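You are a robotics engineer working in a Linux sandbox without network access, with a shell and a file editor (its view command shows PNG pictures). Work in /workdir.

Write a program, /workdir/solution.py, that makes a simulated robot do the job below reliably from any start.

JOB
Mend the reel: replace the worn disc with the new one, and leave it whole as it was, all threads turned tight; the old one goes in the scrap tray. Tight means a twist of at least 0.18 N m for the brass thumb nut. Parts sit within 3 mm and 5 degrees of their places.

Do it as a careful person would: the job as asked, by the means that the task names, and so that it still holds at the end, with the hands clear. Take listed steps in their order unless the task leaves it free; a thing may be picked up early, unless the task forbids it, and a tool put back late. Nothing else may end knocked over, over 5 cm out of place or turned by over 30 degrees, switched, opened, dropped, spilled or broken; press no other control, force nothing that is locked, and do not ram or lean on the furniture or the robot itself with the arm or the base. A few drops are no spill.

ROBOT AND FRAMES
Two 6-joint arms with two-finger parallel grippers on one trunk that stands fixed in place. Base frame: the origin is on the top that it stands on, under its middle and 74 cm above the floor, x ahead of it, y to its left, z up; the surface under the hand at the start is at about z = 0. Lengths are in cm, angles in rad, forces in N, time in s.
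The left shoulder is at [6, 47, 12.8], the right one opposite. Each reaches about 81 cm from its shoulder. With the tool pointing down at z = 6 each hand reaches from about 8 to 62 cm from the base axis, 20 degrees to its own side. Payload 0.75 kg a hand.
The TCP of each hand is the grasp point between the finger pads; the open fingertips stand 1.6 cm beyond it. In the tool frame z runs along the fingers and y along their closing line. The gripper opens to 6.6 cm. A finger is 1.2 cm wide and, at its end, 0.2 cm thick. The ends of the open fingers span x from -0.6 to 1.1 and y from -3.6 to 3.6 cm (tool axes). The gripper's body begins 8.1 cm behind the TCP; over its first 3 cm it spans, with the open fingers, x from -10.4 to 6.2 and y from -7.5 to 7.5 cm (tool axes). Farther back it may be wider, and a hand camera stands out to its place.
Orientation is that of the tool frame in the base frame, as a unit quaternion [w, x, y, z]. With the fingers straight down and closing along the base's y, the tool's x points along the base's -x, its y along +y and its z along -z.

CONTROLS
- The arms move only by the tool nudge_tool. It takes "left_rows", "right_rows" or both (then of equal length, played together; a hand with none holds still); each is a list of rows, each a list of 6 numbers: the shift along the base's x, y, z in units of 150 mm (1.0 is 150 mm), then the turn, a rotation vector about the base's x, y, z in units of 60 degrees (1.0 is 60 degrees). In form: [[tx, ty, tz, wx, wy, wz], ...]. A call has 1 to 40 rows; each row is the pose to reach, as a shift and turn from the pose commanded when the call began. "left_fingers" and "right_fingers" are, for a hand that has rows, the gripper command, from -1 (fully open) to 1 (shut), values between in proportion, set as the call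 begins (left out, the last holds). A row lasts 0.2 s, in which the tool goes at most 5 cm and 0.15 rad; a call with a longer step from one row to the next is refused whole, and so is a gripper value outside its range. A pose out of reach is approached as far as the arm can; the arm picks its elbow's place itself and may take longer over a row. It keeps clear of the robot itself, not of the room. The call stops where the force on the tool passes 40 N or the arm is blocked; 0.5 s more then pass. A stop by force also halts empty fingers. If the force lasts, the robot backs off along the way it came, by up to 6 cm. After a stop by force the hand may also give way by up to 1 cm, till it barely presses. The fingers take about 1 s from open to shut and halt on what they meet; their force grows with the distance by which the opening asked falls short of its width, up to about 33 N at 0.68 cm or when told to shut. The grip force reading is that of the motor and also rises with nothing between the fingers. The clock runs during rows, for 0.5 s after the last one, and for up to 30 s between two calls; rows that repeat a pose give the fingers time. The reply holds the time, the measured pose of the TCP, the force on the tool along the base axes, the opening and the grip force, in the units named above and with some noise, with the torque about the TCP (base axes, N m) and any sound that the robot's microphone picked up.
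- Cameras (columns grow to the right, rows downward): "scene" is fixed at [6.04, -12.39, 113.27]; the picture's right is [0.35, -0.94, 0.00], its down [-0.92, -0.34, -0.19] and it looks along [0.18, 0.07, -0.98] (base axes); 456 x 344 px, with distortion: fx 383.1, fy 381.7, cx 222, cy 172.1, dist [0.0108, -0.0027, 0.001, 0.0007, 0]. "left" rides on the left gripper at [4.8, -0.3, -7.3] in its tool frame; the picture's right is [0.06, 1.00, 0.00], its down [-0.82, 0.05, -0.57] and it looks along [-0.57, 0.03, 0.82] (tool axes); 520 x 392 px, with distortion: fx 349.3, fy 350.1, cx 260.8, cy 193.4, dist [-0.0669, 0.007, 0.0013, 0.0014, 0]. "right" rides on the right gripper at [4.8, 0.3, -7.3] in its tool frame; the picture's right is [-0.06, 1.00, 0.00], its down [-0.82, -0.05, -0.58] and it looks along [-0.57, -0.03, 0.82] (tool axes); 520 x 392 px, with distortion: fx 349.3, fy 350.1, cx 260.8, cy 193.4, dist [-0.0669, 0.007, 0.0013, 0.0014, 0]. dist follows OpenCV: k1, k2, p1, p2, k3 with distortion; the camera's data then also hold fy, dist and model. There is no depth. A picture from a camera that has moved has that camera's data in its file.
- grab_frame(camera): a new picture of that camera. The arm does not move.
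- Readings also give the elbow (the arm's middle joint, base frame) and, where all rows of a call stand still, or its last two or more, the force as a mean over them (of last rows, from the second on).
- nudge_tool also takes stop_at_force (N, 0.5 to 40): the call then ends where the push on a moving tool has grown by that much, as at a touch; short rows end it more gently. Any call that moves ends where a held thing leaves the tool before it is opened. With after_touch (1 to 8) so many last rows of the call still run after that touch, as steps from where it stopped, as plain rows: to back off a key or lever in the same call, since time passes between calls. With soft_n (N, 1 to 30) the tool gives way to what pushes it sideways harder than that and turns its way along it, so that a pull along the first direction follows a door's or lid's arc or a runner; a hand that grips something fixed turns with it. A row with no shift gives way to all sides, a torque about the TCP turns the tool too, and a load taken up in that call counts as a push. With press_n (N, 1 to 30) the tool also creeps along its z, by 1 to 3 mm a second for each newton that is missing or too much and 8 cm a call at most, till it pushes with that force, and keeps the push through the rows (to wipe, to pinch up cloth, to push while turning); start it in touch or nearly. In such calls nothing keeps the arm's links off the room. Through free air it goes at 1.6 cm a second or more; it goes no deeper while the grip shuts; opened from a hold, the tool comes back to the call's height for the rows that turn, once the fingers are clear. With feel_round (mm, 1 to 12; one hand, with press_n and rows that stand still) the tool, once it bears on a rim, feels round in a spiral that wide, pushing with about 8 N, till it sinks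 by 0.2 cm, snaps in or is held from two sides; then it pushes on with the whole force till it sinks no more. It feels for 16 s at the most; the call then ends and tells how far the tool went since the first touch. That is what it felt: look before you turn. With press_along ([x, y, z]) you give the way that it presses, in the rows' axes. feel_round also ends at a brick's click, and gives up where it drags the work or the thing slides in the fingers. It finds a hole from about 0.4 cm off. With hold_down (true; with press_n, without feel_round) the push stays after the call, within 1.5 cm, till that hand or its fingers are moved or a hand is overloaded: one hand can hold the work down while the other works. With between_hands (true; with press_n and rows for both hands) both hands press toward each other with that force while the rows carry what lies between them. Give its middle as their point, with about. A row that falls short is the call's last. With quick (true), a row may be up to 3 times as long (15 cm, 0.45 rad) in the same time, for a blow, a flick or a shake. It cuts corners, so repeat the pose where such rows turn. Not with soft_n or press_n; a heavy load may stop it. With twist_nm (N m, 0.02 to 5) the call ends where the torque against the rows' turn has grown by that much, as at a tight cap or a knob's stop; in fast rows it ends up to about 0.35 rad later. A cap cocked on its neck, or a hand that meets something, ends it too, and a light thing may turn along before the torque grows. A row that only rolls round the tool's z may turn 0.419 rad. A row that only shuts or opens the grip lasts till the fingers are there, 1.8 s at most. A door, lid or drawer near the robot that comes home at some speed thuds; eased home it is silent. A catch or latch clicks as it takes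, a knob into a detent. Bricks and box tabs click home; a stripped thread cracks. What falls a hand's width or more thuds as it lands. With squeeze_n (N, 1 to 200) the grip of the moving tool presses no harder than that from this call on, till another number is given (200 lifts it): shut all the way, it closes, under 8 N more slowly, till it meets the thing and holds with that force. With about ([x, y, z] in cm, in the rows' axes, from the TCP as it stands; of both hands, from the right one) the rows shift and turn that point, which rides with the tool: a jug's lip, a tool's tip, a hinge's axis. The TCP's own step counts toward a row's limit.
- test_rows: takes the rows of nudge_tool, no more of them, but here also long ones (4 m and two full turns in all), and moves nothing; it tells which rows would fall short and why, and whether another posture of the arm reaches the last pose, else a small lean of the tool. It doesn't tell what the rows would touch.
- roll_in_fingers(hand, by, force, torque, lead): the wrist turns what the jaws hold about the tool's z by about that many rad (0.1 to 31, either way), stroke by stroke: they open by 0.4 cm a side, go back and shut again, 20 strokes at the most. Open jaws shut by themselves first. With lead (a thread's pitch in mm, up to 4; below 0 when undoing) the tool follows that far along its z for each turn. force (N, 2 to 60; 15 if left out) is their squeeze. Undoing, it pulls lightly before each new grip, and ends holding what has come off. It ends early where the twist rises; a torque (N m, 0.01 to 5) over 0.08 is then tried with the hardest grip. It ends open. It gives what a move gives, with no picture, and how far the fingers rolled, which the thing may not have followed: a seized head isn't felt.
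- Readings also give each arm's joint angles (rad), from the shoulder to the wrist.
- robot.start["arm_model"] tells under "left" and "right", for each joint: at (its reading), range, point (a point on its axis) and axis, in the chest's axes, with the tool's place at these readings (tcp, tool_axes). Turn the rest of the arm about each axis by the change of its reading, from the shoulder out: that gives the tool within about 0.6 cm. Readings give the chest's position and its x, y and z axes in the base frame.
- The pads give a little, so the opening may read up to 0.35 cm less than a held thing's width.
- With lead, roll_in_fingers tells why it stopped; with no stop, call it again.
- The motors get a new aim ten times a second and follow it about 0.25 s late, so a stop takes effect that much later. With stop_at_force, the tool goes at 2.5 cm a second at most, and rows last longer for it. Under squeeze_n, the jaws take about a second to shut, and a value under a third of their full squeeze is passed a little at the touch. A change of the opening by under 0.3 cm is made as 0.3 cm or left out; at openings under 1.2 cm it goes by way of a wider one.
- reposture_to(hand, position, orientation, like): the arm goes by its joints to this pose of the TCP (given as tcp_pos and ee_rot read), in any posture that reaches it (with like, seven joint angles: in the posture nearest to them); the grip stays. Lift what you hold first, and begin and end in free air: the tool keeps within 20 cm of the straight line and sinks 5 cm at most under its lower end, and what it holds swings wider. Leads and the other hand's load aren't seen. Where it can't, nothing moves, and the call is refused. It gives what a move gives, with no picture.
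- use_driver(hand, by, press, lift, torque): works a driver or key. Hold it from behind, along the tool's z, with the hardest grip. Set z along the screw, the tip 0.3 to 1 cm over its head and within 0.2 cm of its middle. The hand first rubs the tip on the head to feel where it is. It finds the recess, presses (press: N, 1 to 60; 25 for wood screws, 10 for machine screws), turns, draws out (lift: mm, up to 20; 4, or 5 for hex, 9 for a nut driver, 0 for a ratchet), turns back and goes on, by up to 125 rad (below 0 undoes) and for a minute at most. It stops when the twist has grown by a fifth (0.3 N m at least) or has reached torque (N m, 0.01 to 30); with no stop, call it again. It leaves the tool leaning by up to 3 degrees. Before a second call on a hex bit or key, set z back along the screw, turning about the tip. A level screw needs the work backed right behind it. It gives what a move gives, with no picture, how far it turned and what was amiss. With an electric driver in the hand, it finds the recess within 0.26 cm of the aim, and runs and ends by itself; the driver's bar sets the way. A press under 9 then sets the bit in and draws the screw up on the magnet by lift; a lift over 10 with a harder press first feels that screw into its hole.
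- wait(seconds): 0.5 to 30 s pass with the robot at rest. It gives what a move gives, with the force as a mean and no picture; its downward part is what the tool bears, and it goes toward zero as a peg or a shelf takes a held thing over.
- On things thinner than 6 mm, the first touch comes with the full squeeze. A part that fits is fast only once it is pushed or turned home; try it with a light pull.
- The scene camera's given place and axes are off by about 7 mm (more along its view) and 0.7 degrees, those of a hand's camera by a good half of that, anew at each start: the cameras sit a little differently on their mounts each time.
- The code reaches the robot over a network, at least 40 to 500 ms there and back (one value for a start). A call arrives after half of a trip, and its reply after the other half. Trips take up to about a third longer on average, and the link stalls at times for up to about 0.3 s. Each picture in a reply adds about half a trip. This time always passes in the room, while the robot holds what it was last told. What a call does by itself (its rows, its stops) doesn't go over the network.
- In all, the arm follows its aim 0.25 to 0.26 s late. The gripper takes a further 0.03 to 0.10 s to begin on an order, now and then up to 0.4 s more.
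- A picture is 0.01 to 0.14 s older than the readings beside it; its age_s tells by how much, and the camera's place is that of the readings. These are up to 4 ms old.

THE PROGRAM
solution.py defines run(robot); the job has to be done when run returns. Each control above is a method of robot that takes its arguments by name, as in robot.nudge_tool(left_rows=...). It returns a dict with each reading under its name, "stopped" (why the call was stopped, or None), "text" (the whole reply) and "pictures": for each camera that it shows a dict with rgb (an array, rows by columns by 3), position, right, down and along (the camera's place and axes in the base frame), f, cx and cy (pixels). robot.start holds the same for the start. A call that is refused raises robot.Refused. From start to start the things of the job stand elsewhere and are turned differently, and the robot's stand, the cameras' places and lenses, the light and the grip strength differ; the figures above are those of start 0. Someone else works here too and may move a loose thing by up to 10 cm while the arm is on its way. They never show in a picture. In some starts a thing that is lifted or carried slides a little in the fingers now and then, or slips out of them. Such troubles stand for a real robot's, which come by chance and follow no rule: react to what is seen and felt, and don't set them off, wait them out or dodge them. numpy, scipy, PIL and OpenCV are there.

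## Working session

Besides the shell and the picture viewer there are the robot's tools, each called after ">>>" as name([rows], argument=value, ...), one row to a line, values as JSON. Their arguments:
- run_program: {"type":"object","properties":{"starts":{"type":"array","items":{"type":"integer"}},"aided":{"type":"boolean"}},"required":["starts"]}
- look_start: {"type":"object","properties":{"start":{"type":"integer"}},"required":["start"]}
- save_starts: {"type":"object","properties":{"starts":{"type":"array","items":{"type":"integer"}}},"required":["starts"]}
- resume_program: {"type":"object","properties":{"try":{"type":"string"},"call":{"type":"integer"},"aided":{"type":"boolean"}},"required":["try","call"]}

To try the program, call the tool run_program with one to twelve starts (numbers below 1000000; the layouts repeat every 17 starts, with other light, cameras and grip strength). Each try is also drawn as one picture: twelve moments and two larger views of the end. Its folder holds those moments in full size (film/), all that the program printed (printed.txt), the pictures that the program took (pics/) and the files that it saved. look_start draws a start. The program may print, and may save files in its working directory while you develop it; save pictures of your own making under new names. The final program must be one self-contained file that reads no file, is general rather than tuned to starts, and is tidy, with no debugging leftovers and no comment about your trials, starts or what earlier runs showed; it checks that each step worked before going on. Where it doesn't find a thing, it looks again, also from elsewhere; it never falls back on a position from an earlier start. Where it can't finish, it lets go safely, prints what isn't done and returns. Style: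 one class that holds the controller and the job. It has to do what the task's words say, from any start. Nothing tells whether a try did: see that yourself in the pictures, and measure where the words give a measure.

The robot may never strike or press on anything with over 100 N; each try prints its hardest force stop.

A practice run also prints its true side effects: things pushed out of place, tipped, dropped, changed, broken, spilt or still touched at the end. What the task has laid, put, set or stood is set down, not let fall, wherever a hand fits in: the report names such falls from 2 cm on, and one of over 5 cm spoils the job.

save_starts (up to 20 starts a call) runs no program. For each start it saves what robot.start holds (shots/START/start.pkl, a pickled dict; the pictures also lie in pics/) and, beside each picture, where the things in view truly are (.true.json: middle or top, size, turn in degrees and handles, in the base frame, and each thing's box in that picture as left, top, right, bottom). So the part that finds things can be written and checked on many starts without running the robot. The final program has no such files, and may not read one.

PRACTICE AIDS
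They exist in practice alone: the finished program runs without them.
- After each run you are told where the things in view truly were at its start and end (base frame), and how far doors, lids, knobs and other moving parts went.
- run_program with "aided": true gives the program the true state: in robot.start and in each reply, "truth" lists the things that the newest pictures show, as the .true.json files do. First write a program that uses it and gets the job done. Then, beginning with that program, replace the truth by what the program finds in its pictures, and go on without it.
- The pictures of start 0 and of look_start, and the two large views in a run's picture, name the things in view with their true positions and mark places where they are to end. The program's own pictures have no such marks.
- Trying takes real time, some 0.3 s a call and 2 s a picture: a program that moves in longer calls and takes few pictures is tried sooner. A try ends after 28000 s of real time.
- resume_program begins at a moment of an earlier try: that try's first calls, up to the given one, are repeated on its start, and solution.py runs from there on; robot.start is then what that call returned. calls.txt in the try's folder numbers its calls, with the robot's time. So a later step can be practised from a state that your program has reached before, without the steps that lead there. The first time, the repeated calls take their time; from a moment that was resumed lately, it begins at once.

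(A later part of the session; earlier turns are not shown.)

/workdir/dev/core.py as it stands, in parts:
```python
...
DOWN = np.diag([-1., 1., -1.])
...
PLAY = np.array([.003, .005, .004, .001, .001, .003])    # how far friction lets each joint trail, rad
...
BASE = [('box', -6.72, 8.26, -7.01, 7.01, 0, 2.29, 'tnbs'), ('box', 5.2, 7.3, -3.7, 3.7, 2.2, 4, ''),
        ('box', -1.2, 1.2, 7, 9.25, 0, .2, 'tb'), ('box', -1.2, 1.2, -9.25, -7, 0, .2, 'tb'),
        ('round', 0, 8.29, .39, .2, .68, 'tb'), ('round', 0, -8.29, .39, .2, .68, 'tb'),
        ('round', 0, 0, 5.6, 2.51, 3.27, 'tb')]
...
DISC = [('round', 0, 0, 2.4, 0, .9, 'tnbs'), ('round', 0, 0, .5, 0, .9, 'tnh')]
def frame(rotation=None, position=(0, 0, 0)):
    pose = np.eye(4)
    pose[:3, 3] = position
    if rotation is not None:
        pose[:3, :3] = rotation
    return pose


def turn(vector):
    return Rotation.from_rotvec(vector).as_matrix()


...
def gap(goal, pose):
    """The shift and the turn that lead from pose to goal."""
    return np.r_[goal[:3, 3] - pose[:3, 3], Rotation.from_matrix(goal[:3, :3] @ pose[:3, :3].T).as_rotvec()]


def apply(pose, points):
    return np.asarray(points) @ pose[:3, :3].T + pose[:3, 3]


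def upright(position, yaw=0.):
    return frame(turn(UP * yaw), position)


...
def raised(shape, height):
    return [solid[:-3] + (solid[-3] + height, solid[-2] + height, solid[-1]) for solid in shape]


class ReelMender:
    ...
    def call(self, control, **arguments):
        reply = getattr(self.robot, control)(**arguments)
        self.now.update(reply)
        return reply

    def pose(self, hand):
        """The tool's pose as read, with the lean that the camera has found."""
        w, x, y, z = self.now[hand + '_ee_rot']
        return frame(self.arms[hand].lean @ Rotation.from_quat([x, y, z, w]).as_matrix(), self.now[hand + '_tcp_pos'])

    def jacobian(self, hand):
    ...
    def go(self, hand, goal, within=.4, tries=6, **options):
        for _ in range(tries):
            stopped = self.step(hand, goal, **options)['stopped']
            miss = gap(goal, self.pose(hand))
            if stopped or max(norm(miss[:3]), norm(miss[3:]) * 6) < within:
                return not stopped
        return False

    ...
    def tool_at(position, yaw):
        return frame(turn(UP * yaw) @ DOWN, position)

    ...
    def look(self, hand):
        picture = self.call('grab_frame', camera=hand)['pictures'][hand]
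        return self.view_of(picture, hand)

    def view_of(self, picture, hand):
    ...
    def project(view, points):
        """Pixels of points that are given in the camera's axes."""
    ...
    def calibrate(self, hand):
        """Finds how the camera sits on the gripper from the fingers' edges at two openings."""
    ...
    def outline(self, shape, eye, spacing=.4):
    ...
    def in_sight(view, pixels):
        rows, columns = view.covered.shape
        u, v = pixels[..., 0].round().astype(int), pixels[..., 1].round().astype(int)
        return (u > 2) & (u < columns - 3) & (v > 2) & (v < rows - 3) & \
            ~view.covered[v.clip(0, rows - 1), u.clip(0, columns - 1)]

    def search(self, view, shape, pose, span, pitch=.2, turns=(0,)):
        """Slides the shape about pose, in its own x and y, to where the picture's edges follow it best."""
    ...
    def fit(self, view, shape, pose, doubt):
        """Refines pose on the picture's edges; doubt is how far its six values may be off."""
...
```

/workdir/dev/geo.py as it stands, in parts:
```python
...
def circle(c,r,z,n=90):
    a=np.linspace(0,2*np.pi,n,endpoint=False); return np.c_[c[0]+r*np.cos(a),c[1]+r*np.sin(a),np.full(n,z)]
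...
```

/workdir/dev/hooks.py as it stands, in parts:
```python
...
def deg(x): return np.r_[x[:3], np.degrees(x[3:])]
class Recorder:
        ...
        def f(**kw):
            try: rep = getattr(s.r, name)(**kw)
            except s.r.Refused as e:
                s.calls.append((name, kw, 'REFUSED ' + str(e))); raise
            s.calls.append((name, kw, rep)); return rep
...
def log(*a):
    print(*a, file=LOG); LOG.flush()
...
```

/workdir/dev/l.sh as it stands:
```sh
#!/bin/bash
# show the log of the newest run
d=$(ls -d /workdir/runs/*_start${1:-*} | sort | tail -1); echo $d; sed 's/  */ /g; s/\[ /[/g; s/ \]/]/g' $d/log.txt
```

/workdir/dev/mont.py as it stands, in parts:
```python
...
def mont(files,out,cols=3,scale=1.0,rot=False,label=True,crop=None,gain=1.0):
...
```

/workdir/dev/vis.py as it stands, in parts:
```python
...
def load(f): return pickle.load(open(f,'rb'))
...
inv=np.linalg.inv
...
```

```bash
cd /workdir && cat > dev/e5.py <<'E'
def script(m):
    h='right'; rng=np.random.default_rng(0); p=m.pose(h)[:3,3]
    m.go(h,m.tool_at([p[0],p[1],max(p[2],30)],0),2)
    U=np.repeat([15,np.radians(60)],3)
    def play(rows):
        m.call('nudge_tool',right_rows=(np.array(rows)/U).tolist())
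    P=np.array([.005,.010,.007,.002,.004,.004]); s=np.array([1,1,1,1,-1,1.])
    def A(mv,J):
        need=np.linalg.solve(J,mv); l=J@(PLAY*np.clip(need/.002,-1,1)); play([mv+l]*4+[mv])
    def B(mv,J):
        back=J@np.array([-.02,0,0,-.01,0,-.02])+np.r_[0,0,2,0,0,0]; mid=np.r_[0,0,2.,0,0,0]
        play([mv+back]*2+[mv+mid+(back-mid)*k for k in(.66,.33,0)]+[mv+mid*k for k in(.8,.6,.4,.2,0,0)])
    def B2(mv,J):
        back=J@np.array([-.02,0,0,-.01,0,-.02])+np.r_[0,0,2,0,0,0]; l=J@(P*s)
        play([mv+back]*2+[mv+l+(back-l)*k for k in(.8,.6,.4,.2,0,0,0)]+[mv])
    def C(mv,J):
        d=J@(P*s*3); play([mv+d*(-1)**k*(1-k/12) for k in range(13)])
    def C2(mv,J):
        d=J@(P*s*2.4); play([mv+d*(-1)**(k//2)*(1-k//2/8) for k in range(17)])
    for c in([26,-20,14],[12,-30,14]):
      m.go(h,m.tool_at(c,0),.3)
      for f in(A,B,B2,C,C2):
        E=[]
        for k in range(12):
            goal=m.tool_at(c+rng.uniform(-.2,.2,3),0)
            f(gap(goal,m.pose(h)),m.jacobian(h)); E.append(deg(gap(goal,m.pose(h))))
        a=m.pose(h); m.call('wait',seconds=4)
        E=np.array(E[2:]); log(c,f.__name__,'rms',np.sqrt((E**2).mean(0)),'maxxy %.2f'%norm(E[:,:2],axis=1).max(),'creep',deg(gap(m.pose(h),a)))
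E
cat dev/core.py dev/hooks.py dev/e5.py > solution.py
```

```text
(no output)
```

>>> run_program(starts=[0,104])

```text
start 0: the program ran to its end; ended at 406 s after 134 calls; force stops 0; side effects: none; picture: runs/010_start0/film.png
truly, at the start (base frame, cm): new disc middle [19.9, 4.8, 2.7], turned -99.0 degrees; walnut spool middle [28.0, -17.0, 6.1], turned -90.0 degrees; brass thumb nut middle [28.0, -17.0, 8.9], turned -90.0 degrees; scrap top [19.7, 27.4, 0.4], turned -63.0 degrees; spares block middle [19.9, 4.8, 1.6], turned -99.0 degrees; scrap tray middle [19.7, 27.4, 1.4], turned -63.0 degrees; reel leaflet middle [63.9, -28.1, 13.3], turned -88.0 degrees
truly, at the end (base frame, cm): new disc middle [19.9, 4.8, 2.7], turned -99.0 degrees; walnut spool middle [28.0, -17.0, 6.1], turned -90.0 degrees; brass thumb nut middle [28.0, -17.0, 8.9], turned -90.0 degrees; scrap top [19.7, 27.4, 0.4], turned -63.0 degrees; spares block middle [19.9, 4.8, 1.6], turned -99.0 degrees; scrap tray middle [19.7, 27.4, 1.4], turned -63.0 degrees

start 104: the program ran to its end; ended at 394 s after 137 calls; force stops 0; side effects: none; picture: runs/010_start104/film.png
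truly, at the start (base frame, cm): new disc middle [26.7, -1.9, 2.7], turned -108.0 degrees; walnut spool middle [23.0, -32.0, 6.1], turned -90.0 degrees; brass thumb nut middle [23.0, -32.0, 8.9], turned -90.0 degrees; scrap top [17.7, 14.1, 0.4], turned -113.0 degrees; reel leaflet middle [57.4, -36.4, 13.3], turned -71.0 degrees; reel grease can middle [68.5, 45.0, 2.5], turned -14.0 degrees; spool of line middle [66.5, 35.0, 3.0], turned 0.0 degrees; spares block middle [26.7, -1.9, 1.6], turned -108.0 degrees
truly, at the end (base frame, cm): new disc middle [26.7, -1.9, 2.7], turned -108.0 degrees; walnut spool middle [23.0, -32.0, 6.1], turned -90.0 degrees; brass thumb nut middle [23.0, -32.0, 8.9], turned -90.0 degrees; scrap top [17.7, 14.1, 0.4], turned -113.0 degrees; spares block middle [26.7, -1.9, 1.6], turned -108.0 degrees; reel grease can middle [68.5, 45.0, 2.5], turned -14.0 degrees; spool of line middle [66.5, 35.0, 3.0], turned 0.0 degrees; reel leaflet middle [57.4, -36.4, 13.3], turned -71.0 degrees
```

```bash
cd /workdir && dev/l.sh 0 | grep -v ' go '; dev/l.sh 104 | grep -v ' go '
```

```text
/workdir/runs/010_start0
[26, -20, 14] A rms [0.1 0.1 0.13 0.21 0.23 0.05] maxxy 0.24 creep [0.01 0.01 0.02 0.11 -0.11 0.]
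[26, -20, 14] B rms [0.08 0.1 0.1 0.15 0.18 0.19] maxxy 0.20 creep [-0.06 -0.05 -0.08 -0.11 0.11 -0.11]
[26, -20, 14] B2 rms [0.12 0.12 0.1 0.26 0.2 0.17] maxxy 0.35 creep [0. 0.02 0.03 0.11 -0. -0.]
[26, -20, 14] C rms [0.11 0.11 0.09 0.2 0.17 0.21] maxxy 0.29 creep [0.01 0.03 0. 0.11 -0.11 -0.]
[26, -20, 14] C2 rms [0.12 0.22 0.11 0.24 0.16 0.2] maxxy 0.37 creep [0.05 0.05 0.02 0.23 -0.23 -0.11]
[12, -30, 14] A rms [0.08 0.1 0.12 0.32 0.22 0.26] maxxy 0.24 creep [-0.01 -0.02 -0.01 0. 0. 0.]
[12, -30, 14] B rms [0.09 0.06 0.04 0.22 0.13 0.28] maxxy 0.15 creep [-0.04 -0.05 -0.06 -0.11 0. 0.]
[12, -30, 14] B2 rms [0.14 0.11 0.08 0.3 0.16 0.28] maxxy 0.30 creep [0. -0.03 0.02 -0.23 -0. 0.]
[12, -30, 14] C rms [0.11 0.05 0.11 0.27 0.23 0.09] maxxy 0.16 creep [0.01 0.02 0.02 0. 0. 0.]
[12, -30, 14] C2 rms [0.09 0.11 0.1 0.17 0.08 0.13] maxxy 0.24 creep [0.02 0.01 0.01 0. 0. -0.11]
/workdir/runs/010_start104
[26, -20, 14] A rms [0.12 0.08 0.13 0.21 0.23 0.14] maxxy 0.26 creep [0.02 0.02 0.02 0.11 0. -0.]
[26, -20, 14] B rms [0.05 0.05 0.06 0.21 0.2 0.25] maxxy 0.09 creep [-0.03 -0.01 -0.08 -0.11 0.11 0.]
[26, -20, 14] B2 rms [0.07 0.08 0.08 0.14 0.08 0.25] maxxy 0.19 creep [-0.01 -0.04 0.01 -0.11 0. 0.]
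[26, -20, 14] C rms [0.07 0.12 0.07 0.18 0.14 0.22] maxxy 0.20 creep [-0.01 -0.01 -0.01 0. 0. 0.]
[26, -20, 14] C2 rms [0.15 0.11 0.08 0.21 0.2 0.25] maxxy 0.35 creep [0. 0. 0.04 -0.11 0.11 -0.]
[12, -30, 14] A rms [0.06 0.06 0.07 0.26 0.13 0.24] maxxy 0.15 creep [0. -0.01 0.02 -0. 0.11 -0.]
[12, -30, 14] B rms [0.07 0.04 0.07 0.2 0.14 0.2] maxxy 0.13 creep [-0.02 -0.04 -0.08 -0.11 0. -0.]
[12, -30, 14] B2 rms [0.06 0.08 0.08 0.25 0.17 0.2] maxxy 0.17 creep [-0.01 -0.04 0.02 0. 0. 0.]
[12, -30, 14] C rms [0.07 0.06 0.06 0.29 0.14 0.12] maxxy 0.20 creep [0. 0.01 0. 0. 0. 0.]
[12, -30, 14] C2 rms [0.06 0.05 0.04 0.17 0.14 0.15] maxxy 0.13 creep [0.01 0.02 0.03 0. 0. 0.]
```

```bash
cd /workdir && cat dev/reelfit.py | head -50; cat > dev/off.py <<'E'
import pickle,sys,numpy as np,cv2
sys.path.insert(0,'/workdir/dev')
from core import *
from mont import mont
np.set_printoptions(precision=2,suppress=True,linewidth=200)
class Off(ReelMender):
    def __init__(s,run):
        s.st,s.calls,arms=pickle.load(open(run+'/rec.pkl','rb'))
        super().__init__(Data(start=s.st,Refused=Exception))
        for h in arms: s.arms[h].mount=arms[h].mount; s.arms[h].lean=arms[h].lean
    def at(s,n):
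        for c in s.calls[:n]:
            if not isinstance(c[2],str): s.now.update(c[2])
        h=s.calls[n-1][1]['camera']; v=s.view_of(s.calls[n-1][2]['pictures'][h],h); v.n=n; return v
    def truth(s,name):
        for t in s.now.get('truth', []):
            if t['name'] == name: return t
    def draw(s,v,shape,pose,scale=1,gain=1.3,box=None):
        im=cv2.resize(np.clip(v.rgb[:,:,::-1]*gain,0,255).astype(np.uint8),None,fx=scale,fy=scale,interpolation=cv2.INTER_CUBIC)
        T=inv(v.camera)@pose; uv=s.project(v,apply(T,s.outline(shape,inv(T)[:3,3],.2)[0]))
        for p in uv[s.in_sight(v,uv)]: cv2.circle(im,tuple(((p+.5)*scale-.5).round().astype(int)),1,(0,255,0),-1)
        if box:
            c=((s.project(v,apply(T,[box[:3]]))[0]+.5)*scale).astype(int); r=box[3]
            im=cv2.copyMakeBorder(im,r,r,r,r,0)[c[1]:c[1]+2*r,c[0]:c[0]+2*r]
        return im[::-1,::-1].copy()
E
cat > /tmp/a.py <<'E'
from off import *
m=Off('runs/009_start0'); reel=upright([27.62,-16.6,.19]); ims=[]
SP=[('round',0,0,.42,4.7,8,'s'),('round',0,0,.4,8,8.9,'ts')]
shape=BASE+raised(DISC,3.8)+SP
for n in(197,199,201,203,206,209):
    v=m.at(n); r=m.fit(v,BASE,m.search(v,BASE,reel,2),[2,2,2,.06,.06,.05]); print(n,r.pose[:3,3],r.match)
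    ims.append(m.draw(v,shape,r.pose,4,1.8,(0,0,6,260)))
mont(ims,'viz/a.png',3)
E
PYTHONPATH=dev python /tmp/a.py
```

```text
import sys; sys.path.insert(0,'dev')
from vis import *; from mont import mont
C={0:(28,-17),1:(8,-22),2:(23,-32),9:(13,-27)}
G=dict(x0=-6.7,x1=8.25,w=7,h=2.2,by=9.5,bx=1.1,bz=.2,sy=8.3,sr=.45,sz=.35,pr=5.6,pz0=2.3,pz1=2.85,fr=5.2,fz0=6.15,fz1=6.45,hr=1.3,hz=7.9,nr=1.47,nz0=8.7,nz1=9.8,holer=.43,kr=3.9,krad=.68,kz=8.3,kz0=7.8)
def model(g):
    g=NS(**g)
    S=[('b',g.x0,g.x1,-g.w,g.w,0,g.h,'tnbs'),('b',-g.bx,g.bx,g.w,g.by,0,g.bz,'tb'),('b',-g.bx,g.bx,-g.by,-g.w,0,g.bz,'tb'),
       ('c',0,0,g.pr,g.pz0,g.pz1,'tb'),('c',0,0,5.2,3.6,4.1,''),('c',0,0,4.8,4.1,6.1,''),('c',0,0,g.fr,g.fz0,g.fz1,'tb'),('c',0,0,g.hr,6.6,g.hz,'bs'),('c',0,0,g.nr,g.nz0,g.nz1,'tnbs'),('c',0,0,g.holer,9,9.8,'tnh'),
       ('b',5.2,7.3,-3.7,3.7,2.2,4,'')]
    for s in(-1,1): S+=[('c',0,s*g.kr,g.krad,g.kz0,g.kz,'ts'),('c',0,s*g.kr,.8,6.6,7.8,''),('c',0,s*g.sy,g.sr,.2,g.sz,'tb')]
    return S
if __name__=='__main__':
    data=[]
    for s in C:
        F=[view(load(f)['pic'],load(f)) for f in sorted(glob.glob(f'runs/003_start{s}/fing?.pkl'))]
        M,e=fit_mount(F[:3]); print(s,deg(untwist(M@inv(inv(F[0].tool)@F[0].cam))),e)
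        for f in sorted(glob.glob(f'runs/003_start{s}/cal??.pkl')):
            d=load(f); V=view(d['pic'],d); V.mask=finger_mask(V,M); V.M=M; V.s=s; V.name=f
            T0=inv(V.tool@M)@frame(None,[*C[s],0]); T1,sc=search(V,model(G),T0); r=fit(V,model(G),T1); V.T=r.T; V.r=r; data.append(V)
    print(np.array([V.r.good for V in data]))
    keys=[k for k in G if k not in('fr','nz1','kz0','bz')]
    for outer in range(5):
        A=np.diag(np.full(len(keys),1/.3**2)); b=np.zeros(len(keys)); S=model(G)
        for V in data:
            r=fit(V,S,V.T,Ls=(3,2)); V.T=r.T; V.r=r; eye=inv(V.T)[:3,3]
            P,D,I=outline(S,eye); uv,n=normals(V,V.T,P,D); ok=~hidden(S,eye,P,I)&free(V,uv); uv,n=uv[ok],n[ok]
            L=5 if outer<2 else 3
            o,st=pick(*edges(V,uv,n,L),L*.6); w=np.minimum(st/.05,1)/(1+(o/(L/3))**2)
            Jp=np.stack([((proj(V,app(V.T@twist(e),P[ok]))-uv)*n).sum(1)/1e-4 for e in np.eye(6)*1e-4],1)
            Jg=np.stack([((proj(V,app(V.T,outline(model({**G,k:G[k]+1e-3}),eye,ref=S)[0][ok]))-uv)*n).sum(1)/1e-3 for k in keys],1)
            Hpp=Jp.T@(Jp*w[:,None]); Hpg=Jp.T@(Jg*w[:,None]); K=np.linalg.solve(Hpp,Hpg)
            A+=Jg.T@(Jg*w[:,None])-Hpg.T@K; b+=Jg.T@(w*o)-K.T@(Jp.T@(w*o))
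        dx=np.linalg.solve(A,b)
        for k,v in zip(keys,dx): G[k]=round(float(G[k]+v),3)
        print(G,np.mean([V.r.good for V in data]))
    pickle.dump([(V.s,V.name,V.T,V.M,V.tool,V.cam,V.d,V.r.good,V.r.H) for V in data],open('viz/cal.pkl','wb'))
    ims=[]
    for V in [data[i] for i in(1,10,12,15,24+1,48+17)]:
        im=V.rgb[:,:,::-1].copy(); uv=proj(V,app(V.T,V.r.P)); g=(abs(V.r.r)<1)&(V.r.st>0); drawpts(im,uv[g],r=1); drawpts(im,uv[~g],col=(0,0,255),r=1); ims.append(im)
    mont(ims,'viz/a.png')Traceback (most recent call last):
  File "/tmp/a.py", line 1, in <module>
    from off import *
  File "/workdir/dev/off.py", line 1, in <module>
    import pickle,sys,numpy as np,cv2
ModuleNotFoundError: No module named 'cv2'
```

View /workdir/viz/a.png

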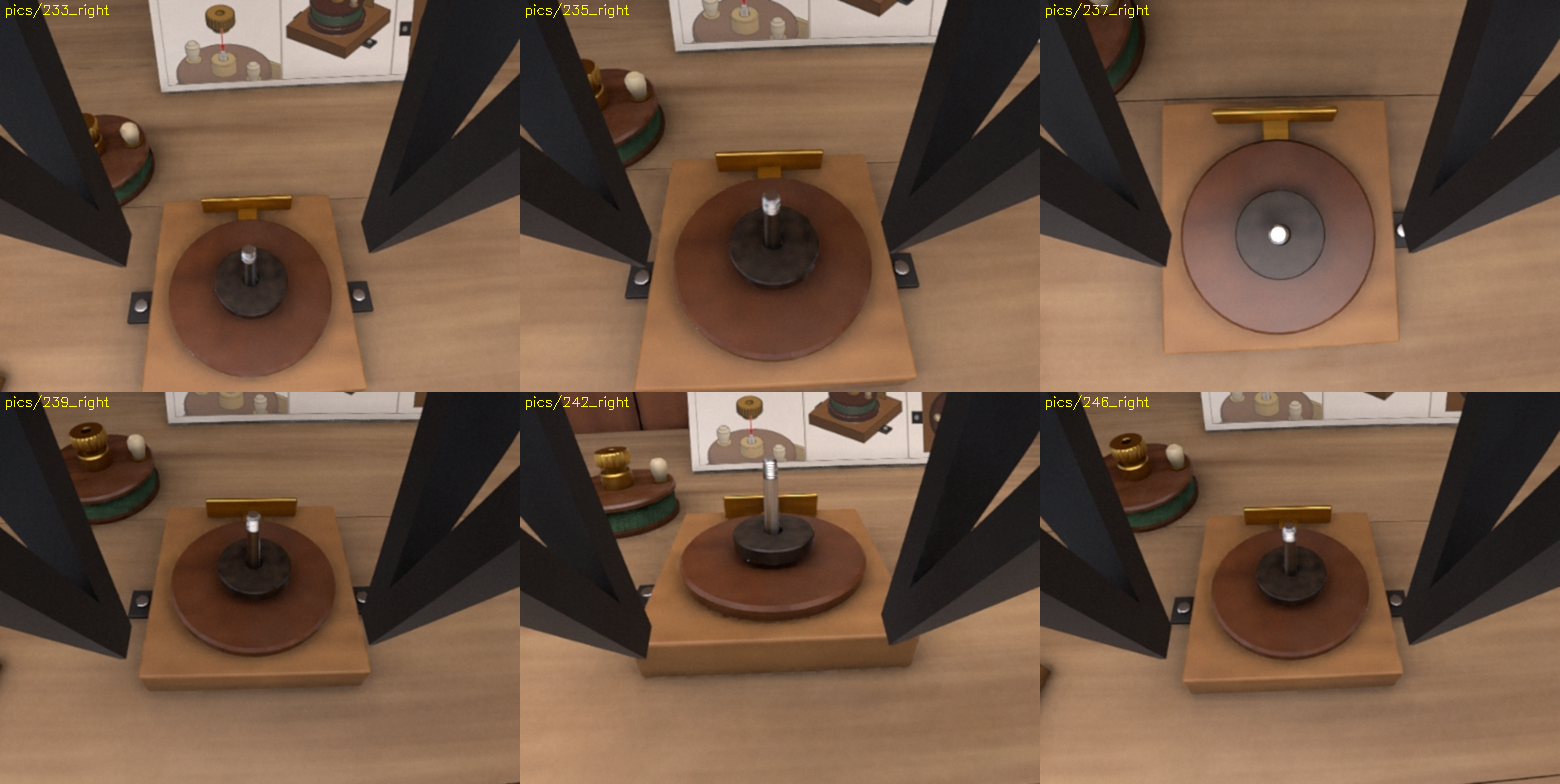

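```bash
cd /workdir && cp /tmp/a.py dev/t.py && python dev/t.py
```

```text
197 [ 27.45 -16.64   0.13] 0.9925373134328358
199 [ 27.54 -16.68   0.16] 0.8979591836734694
201 [ 27.99 -16.54   0.22] 1.0
203 [ 27.24 -16.74  -0.03] 0.9401197604790419
206 [ 27.32 -17.15  -0.34] 0.9589552238805971
209 [ 27.38 -16.7    0.02] 0.898876404494382
```

View /workdir/viz/a.png

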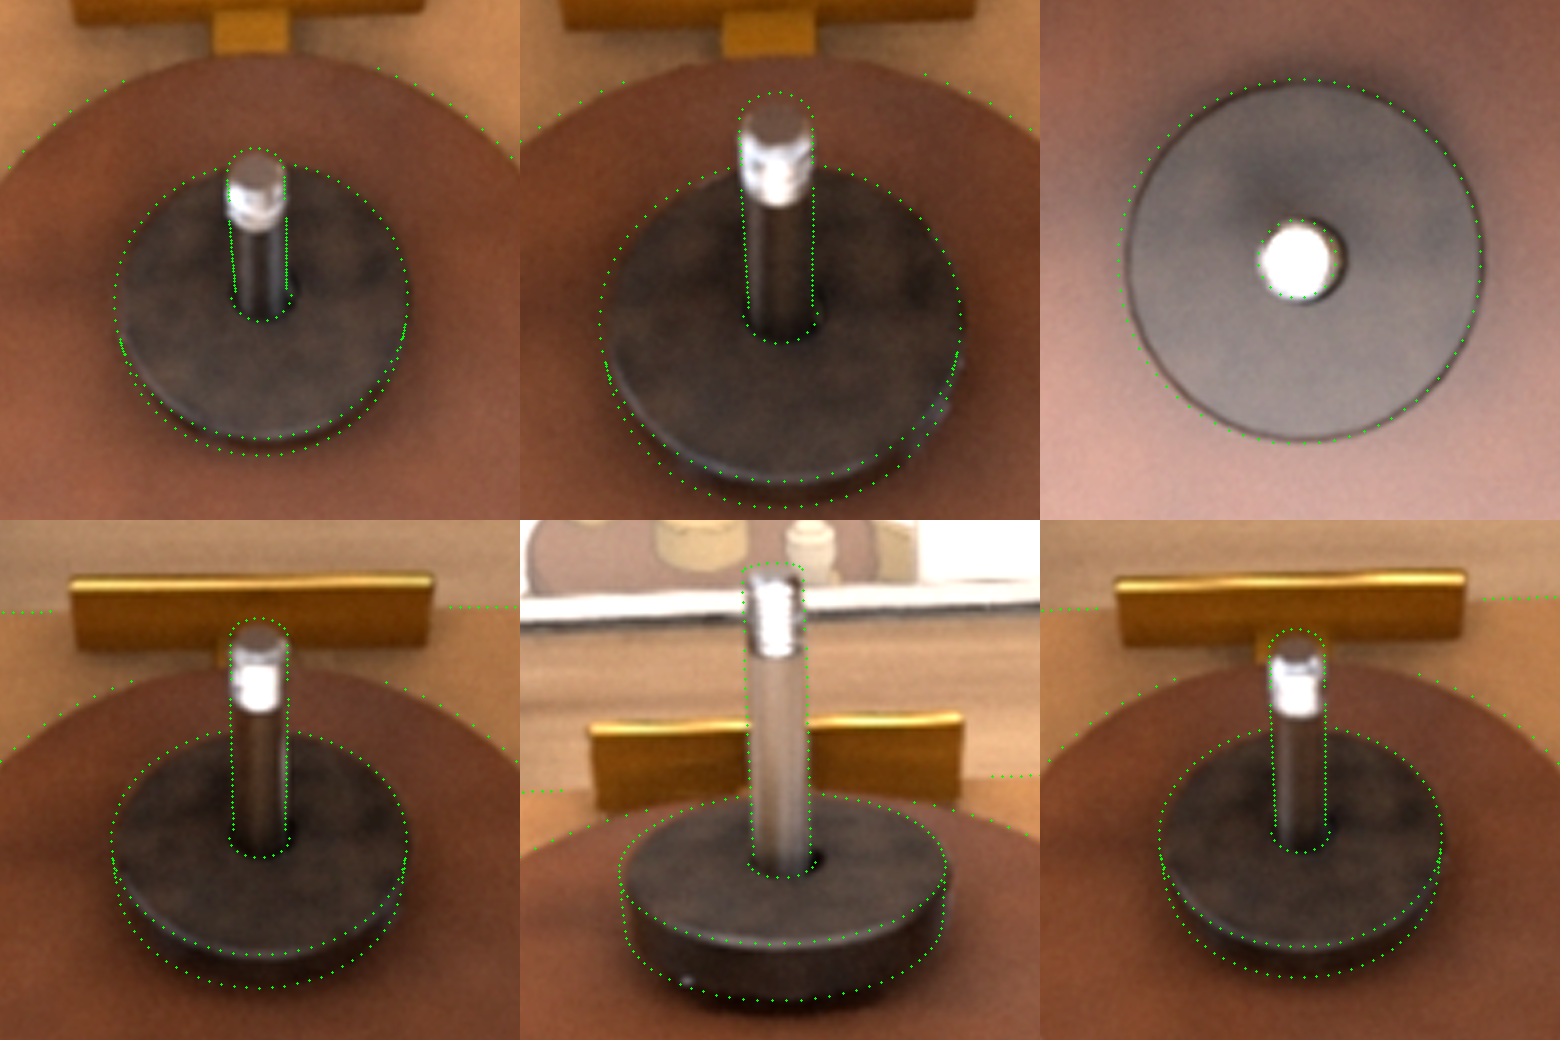

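```bash
cd /workdir && python - <<'E'
import pickle,numpy as np
st,calls,arms=pickle.load(open('runs/009_start0/rec.pkl','rb'))
for i in list(range(68,72))+list(range(81,94)):
    n,kw,r=calls[i]
    t=[(x['centre'],x['yaw'],x['tilt']) for x in r.get('truth',[]) if 'nut' in x['name']]
    print(i+1,len(kw.get('right_rows',[])),kw.get('right_fingers'),r['t'],r['right_tcp_pos'],r['right_joint angles'],r['right_wrist_force'],r['right_width'],t)
print(calls[86][2]['text'][:600])
print(st['arm_model']['right']['range'])
E
P=runs/003_start0/pics; python dev/mont.py runs/009_start0/pics/{006,141,143}_right.png shots/{1,5,12}/pics/000_{left,right}.png -o viz/a.png -c 3 -g 1.2 -r
```

```text
69 17 None 148.7 [27.64, -16.53, 11.56] [0.932, 0.094, 0.0, 1.838, 0.044, 1.183, -1.805] [1.5, 2.5, 3.7] 2.88 [([28.0, -17.0, 6.1], -90.0, 0), ([28.0, -17.0, 9.7], 167.0, 1)]
70 3 None 150.0 [27.36, -16.94, 11.87] [0.932, 0.091, 0.0, 1.833, 0.042, 1.216, -1.805] [-1.0, 0.2, -2.2] 2.88 [([28.0, -17.0, 6.1], -90.0, 0), ([27.7, -17.4, 9.9], 167.0, 1)]
71 1 None 150.9 [27.61, -16.58, 11.77] [0.932, 0.091, 0.0, 1.836, 0.042, 1.189, -1.805] [2.3, 1.5, 0.9] 2.89 [([28.0, -17.0, 6.1], -90.0, 0), ([28.0, -17.0, 9.8], 167.0, 1)]
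72 5 -0.18181818181818188 152.8 [27.58, -16.62, 11.74] [0.932, 0.091, 0.0, 1.836, 0.042, 1.19, -1.805] [0.1, 0.9, 0.9] 3.88 [([28.0, -17.0, 6.1], -90.0, 0), ([28.0, -17.0, 9.6], 167.0, 0)]
82 3 None 178.1 [27.4, -16.82, 12.2] [0.932, 0.091, 0.0, 1.82, 0.04, 1.229, -1.798] [-1.5, -0.8, -2.3] 2.89 [([28.0, -17.0, 6.1], -90.0, 0), ([27.9, -17.4, 10.1], -14.0, 1)]
83 1 None 179.0 [27.7, -16.45, 12.19] [0.934, 0.091, 0.0, 1.82, 0.04, 1.204, -1.798] [-0.3, 0.2, 2.4] 2.89 [([28.0, -17.0, 6.1], -90.0, 0), ([28.2, -16.9, 10.1], -14.0, 0)]
84 5 -0.18181818181818188 180.9 [27.71, -16.42, 12.16] [0.934, 0.091, 0.0, 1.82, 0.042, 1.201, -1.798] [0.6, 1.4, 1.6] 3.89 [([28.0, -17.0, 6.1], -90.0, 0), ([28.0, -17.0, 9.6], -13.0, 0)]
85 16 None 184.8 [27.66, -16.58, 11.87] [0.932, 0.091, 0.0, 1.831, 0.04, 1.194, 2.887] [0.9, 1.9, 0.9] 3.89 [([28.0, -17.0, 6.1], -90.0, 0), ([28.0, -17.0, 9.6], -13.0, 0)]
86 5 1.0 186.9 [27.67, -16.54, 11.87] [0.934, 0.091, 0.0, 1.831, 0.04, 1.192, 2.894] [1.3, 2.2, 0.3] 2.88 [([28.0, -17.0, 6.1], -90.0, 0), ([28.0, -17.0, 9.6], -13.0, 0)]
87 17 None 189.3 [26.09, -15.69, 11.86] [0.965, 0.089, 0.0, 1.834, 0.07, 1.199, 1.454] [-0.3, 0.2, 0.2] 0.0 [([28.0, -17.0, 6.1], -90.0, 0), ([28.0, -17.0, 9.6], -33.0, 0)]
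88 3 None 190.6 [25.98, -15.89, 12.25] [0.965, 0.089, 0.0, 1.82, 0.068, 1.23, 1.454] [0.4, -0.7, -3.0] 0.0 [([28.0, -17.0, 6.1], -90.0, 0), ([28.0, -17.0, 9.6], -33.0, 0)]
89 1 None 191.5 [26.2, -15.55, 12.09] [0.967, 0.089, 0.0, 1.826, 0.068, 1.203, 1.454] [1.3, 2.0, 2.3] 0.0 [([28.0, -17.0, 6.1], -90.0, 0), ([28.0, -17.0, 9.6], -33.0, 0)]
90 5 -0.18181818181818188 193.8 [26.17, -15.57, 12.06] [0.967, 0.089, 0.0, 1.827, 0.07, 1.203, 1.454] [0.1, 0.3, 0.1] 3.9 [([28.0, -17.0, 6.1], -90.0, 0), ([28.0, -17.0, 9.6], -33.0, 0)]
91 16 None 195.7 [26.17, -15.32, 12.4] [0.977, 0.094, 0.0, 1.808, 0.054, 1.216, 3.049] [-0.5, 1.7, 4.6] 3.89 [([28.0, -17.0, 6.1], -90.0, 0), ([28.0, -17.0, 9.6], -34.0, 0)]
92 5 1.0 198.5 [26.89, -15.9, 12.39] [0.958, 0.094, 0.0, 1.808, 0.042, 1.222, 3.06] [3.1, -0.3, 5.8] 0.0 [([28.0, -17.0, 6.1], -90.0, 0), ([28.0, -17.0, 9.6], -20.0, 0)]
93 17 None 202.6 [25.4, -15.77, 11.91] [0.976, 0.103, 0.0, 1.815, 0.077, 1.25, -1.642] [-6.2, -3.9, -0.1] 0.0 [([28.0, -17.0, 6.1], -90.0, 0), ([28.0, -17.0, 9.6], -31.0, 0)]
94 3 None 203.9 [25.93, -15.96, 12.52] [0.967, 0.103, 0.0, 1.792, 0.065, 1.276, -1.644] [-1.6, -1.4, -1.4] 0.0 [([28.0, -17.0, 6.1], -90.0, 0), ([28.0, -17.0, 9.6], -31.0, 0)]
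t: 189.3
left_tcp_pos: [33.47, 11.42, 24.64]
left_ee_rot: [-0.004, 0.004, 1.0, 0.007]
left_wrist_force: [0.1, 0.7, 0.0]
left_wrist_torque: [-0.02, -0.01, -0.01]
left_width: 6.6
left_gripper_force: 0.0
left_joint angles: [0.915, 0.347, 0.0, 1.035, -0.002, 1.777, 0.906]
left_elbow: [15.72, 34.49, 39.0]
right_tcp_pos: [26.09, -15.69, 11.86]
right_ee_rot: [-0.026, 0.254, 0.967, 0.02]
right_wrist_force: [-0.3, 0.2, 0.2]
right_wrist_torque: [0.07, 0.0, 0.02]
right_width: 0.0
right_gripper_force: 26.0
right_joint angles: [0.965, 0.089, 0.0, 1.834, 0.07, 1.199, 1.454]
right_elbow: [10.92, -39.9, 42.2]
[[-3.05433, 3.05433], [-1.81514, 1.22173], [0.0, 0.0], [0.03491, 3.10669], [-3.05433, 3.05433], [-1.8326, 2.19911], [-3.05433, 3.05433]]
```

View /workdir/viz/a.png

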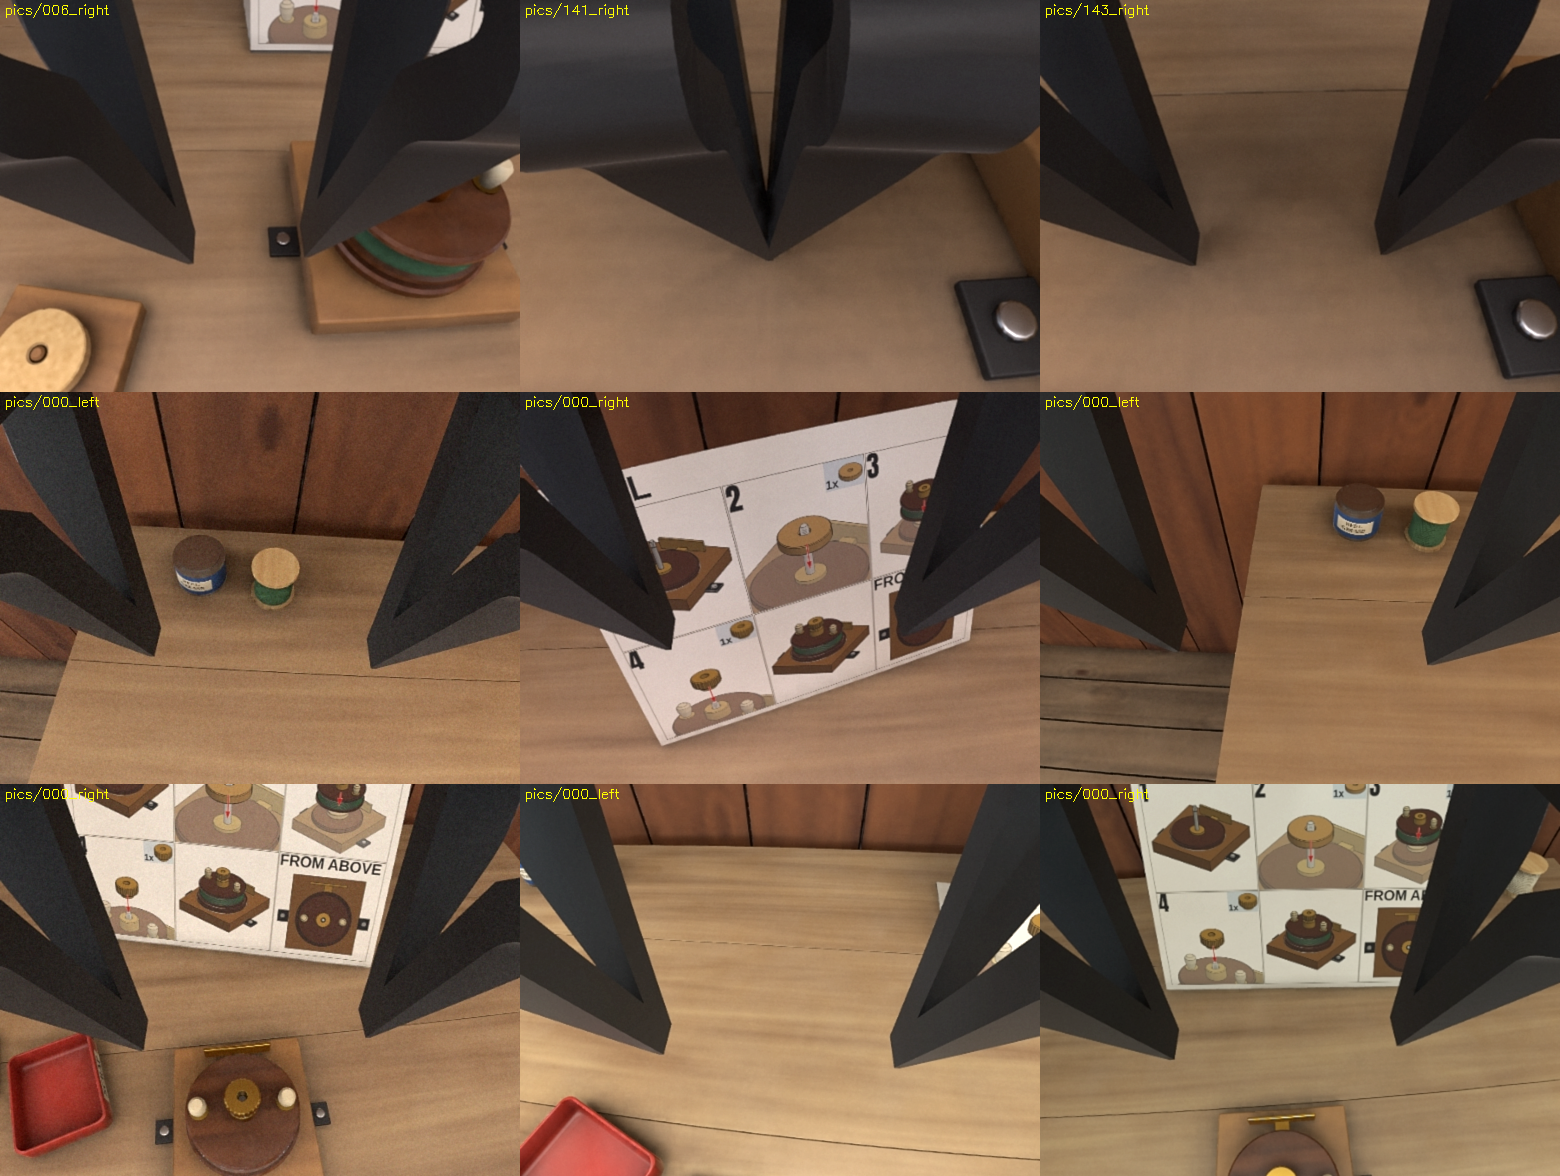

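```bash
cd /workdir && cat > dev/t.py <<'E'
import json,glob,numpy as np,cv2,pickle
from mont import mont
ims=[]
for s in range(17):
    T={}
    for f in glob.glob(f'shots/{s}/pics/*.true.json'):
        for t in json.load(open(f))['things']: T[t['name']]=t
    st=pickle.load(open(f'shots/{s}/start.pkl','rb'))
    im=np.full((250,310,3),255,np.uint8); P=lambda x,y:(int(155-y*2.4),int(200-x*2.4))
    for c in((6,47),(6,-47)): cv2.circle(im,P(*c),24,(90,90,90),-1); cv2.circle(im,P(*c),int(54*2.4),(200,200,200),1)
    cv2.circle(im,P(0,0),12,(90,90,90),-1)
    for n,t in T.items():
        if 'centre' not in t or n in('new disc','brass thumb nut'): continue
        x,y=t['centre'][:2]; a=np.radians(t['yaw']); w,h=np.array(t['size'][:2])/2
        pts=[(x+np.cos(a)*i*w-np.sin(a)*j*h,y+np.sin(a)*i*w+np.cos(a)*j*h) for i,j in((1,1),(1,-1),(-1,-1),(-1,1))]
        if n=='walnut spool': pts=[(x+i,y+j) for i,j in((8.3,7),(8.3,-7),(-6.7,-7),(-6.7,7))]
        cv2.fillPoly(im,[np.array([P(*p) for p in pts])],{'walnut spool':(30,60,120),'scrap tray':(0,0,220),'spares block':(0,170,255)}.get(n,(150,200,150)))
    for h in('left','right'): cv2.circle(im,P(*st[h+'_tcp_pos'][:2]),4,(255,0,0),-1); cv2.putText(im,'%d'%st[h+'_tcp_pos'][2],P(*st[h+'_tcp_pos'][:2]),0,.4,(255,0,0))
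    cv2.putText(im,str(s),(5,15),0,.5,(0,0,0)); ims.append(cv2.copyMakeBorder(im,1,1,1,1,0))
mont(ims,'viz/a.png',5)
E
python dev/t.py; python dev/mont.py shots/{0,1,2,3,4,5,6,7,8,9,10,11,12,13,14,15}/pics/000_scene.png -o viz/b.png -c 4 -s .85
```

```text
(no output)
```

View /workdir/viz/a.png

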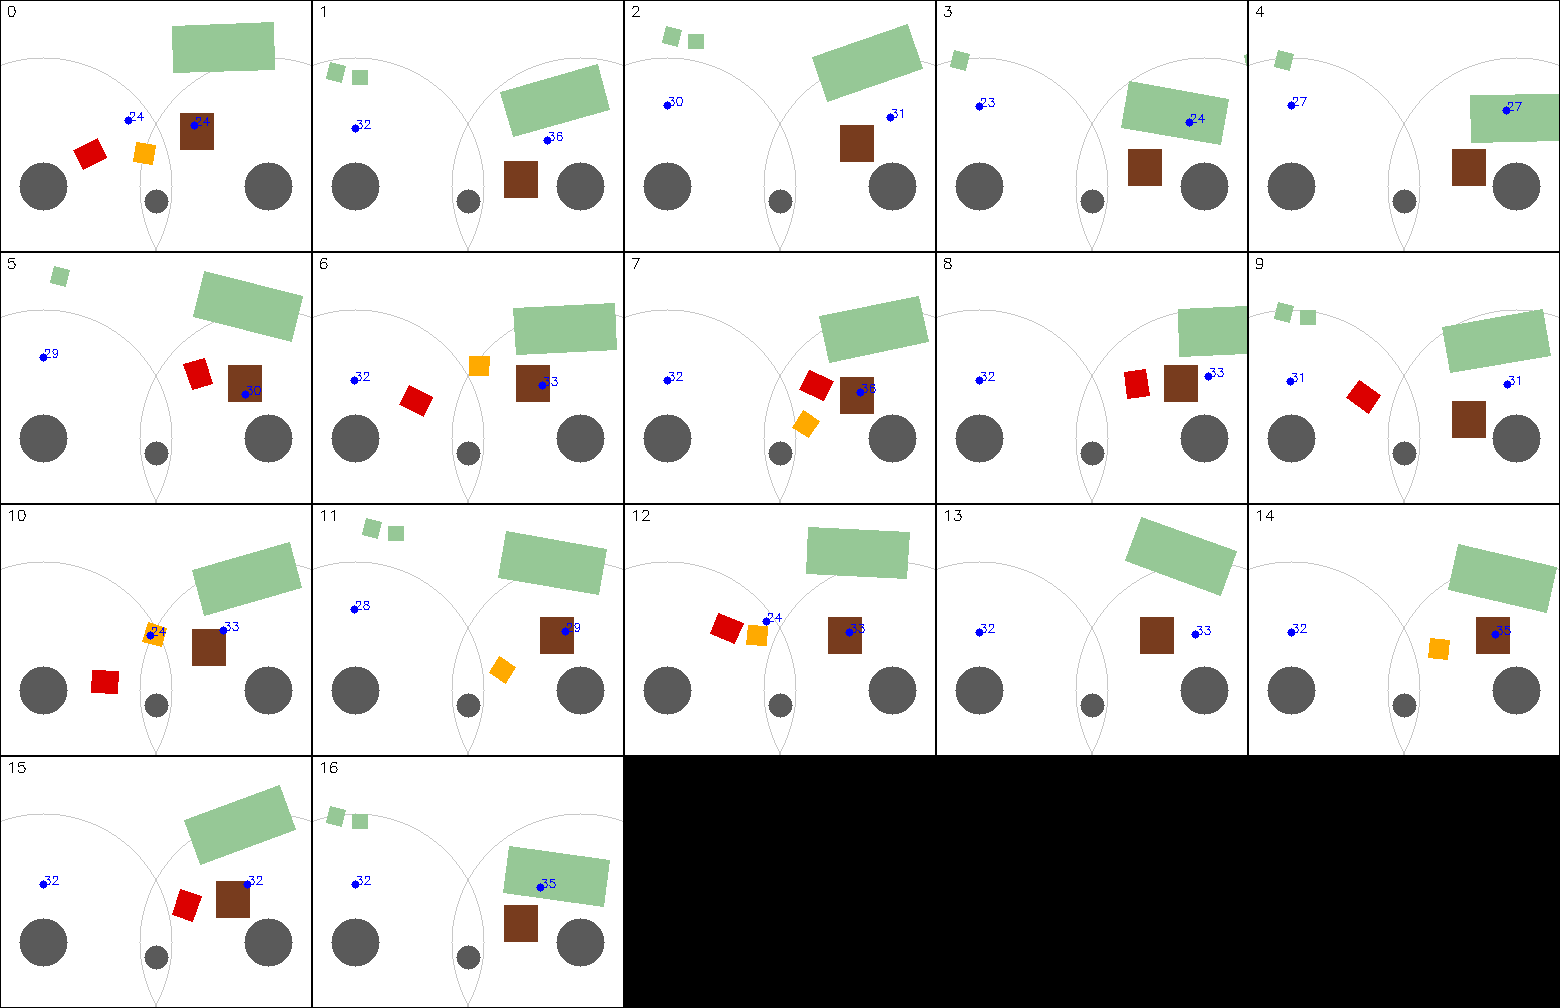

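View /workdir/viz/b.png

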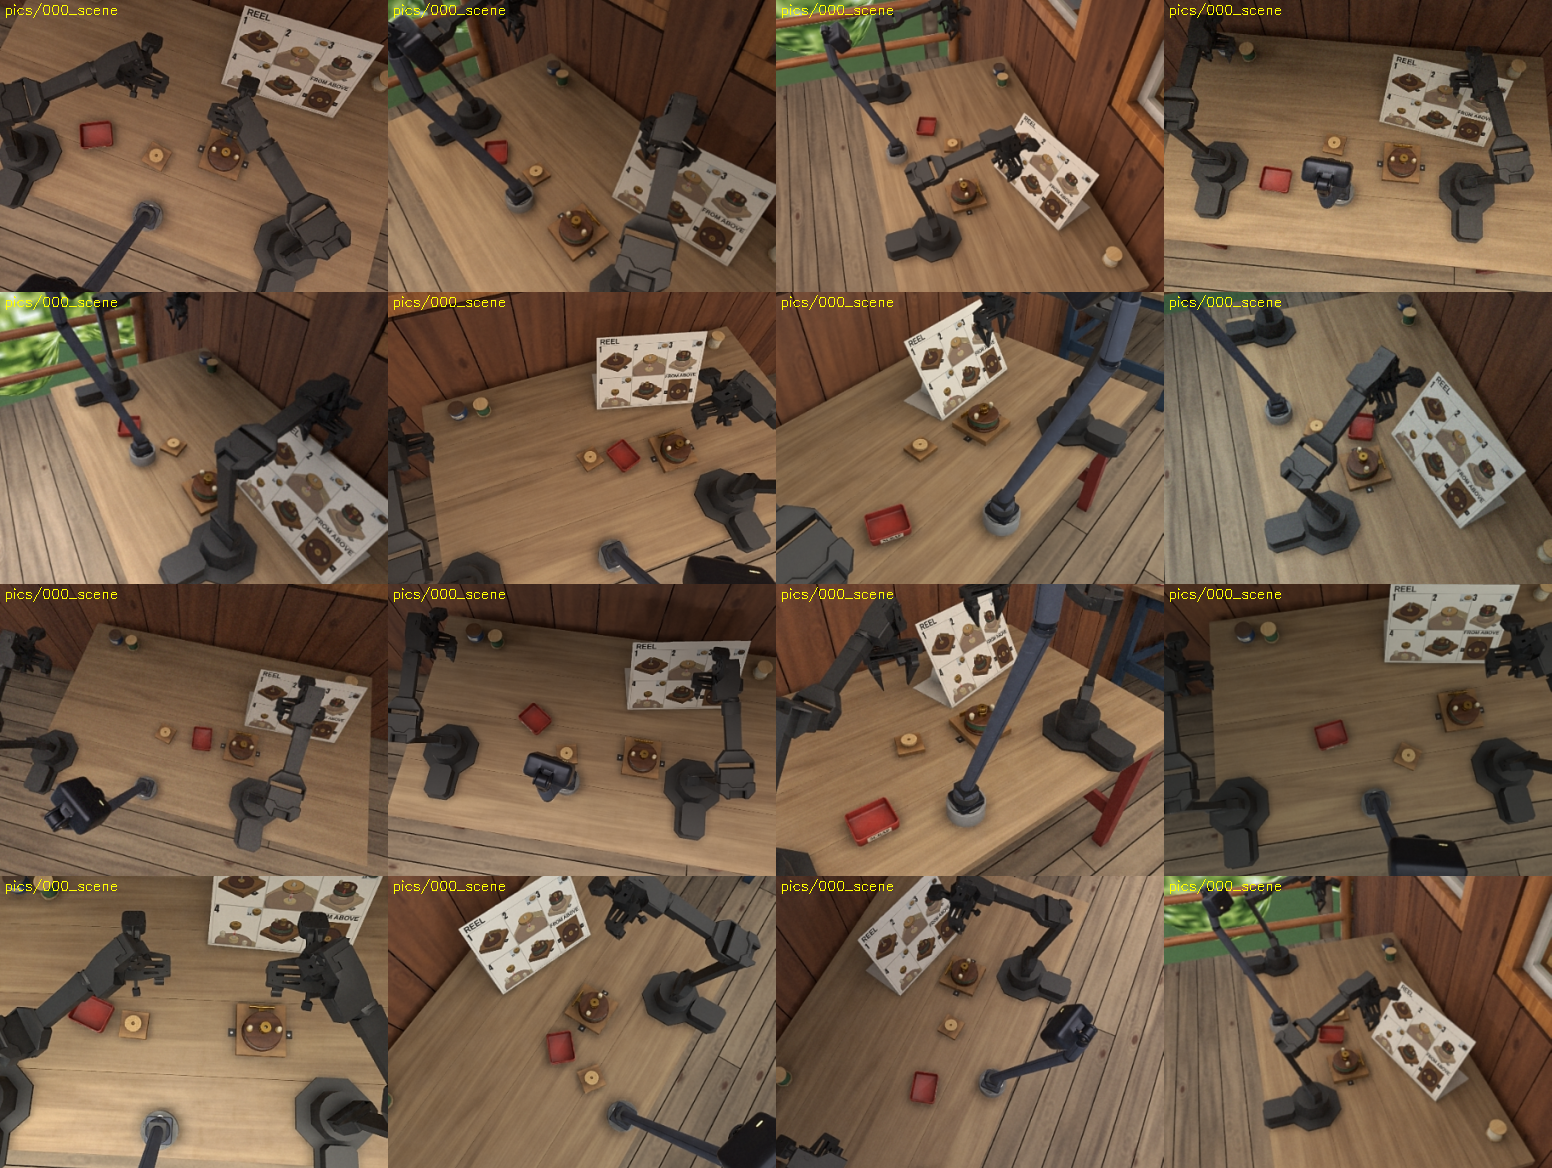

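```bash
cd /workdir && cat > dev/e6.py <<'E'
def script(m):
    seen={}
    def note():
        for t in m.now.get('truth',[]): seen[t['name']]=t
    for h in('left','right'):
        p=m.pose(h)[:3,3]; m.go(h,m.tool_at([p[0],p[1],max(p[2],33)],0),2)
    P=turn([0,.5,0])@DOWN
    for h,y in(('right',-30),('left',11),('left',30),('right',-9)):
        m.go(h,frame(P,[18,y,32]),1.)
        if m.arms[h].mount is None: log('cal',m.calibrate(h))
        m.look(h); note(); log('survey',h,m.n())
    for name in('scrap tray','spares block'):
        if name not in seen: log('unseen',name); continue
        c=np.array(seen[name]['centre'])*[1,1,0]; h='left' if c[1]>4 else 'right'
        if h=='left': m.go('right',frame(P,[18,-30,32]),1.)
        m.go(h,m.tool_at([max(c[0]-4,14),c[1],28],0),2)
        for off in((-4,0,15),(-1.5,0,9)):
            m.go(h,m.tool_at(c+off,0),.5,3); m.look(h); log(name,h,m.n())
        m.go(h,m.tool_at([max(c[0]-4,14),c[1],28],0),2)
        m.go(h,frame(P,[18,30 if h=='left' else -30,32]),1.)
E
cat dev/core.py dev/hooks.py dev/e6.py > solution.py
```

```text
(no output)
```

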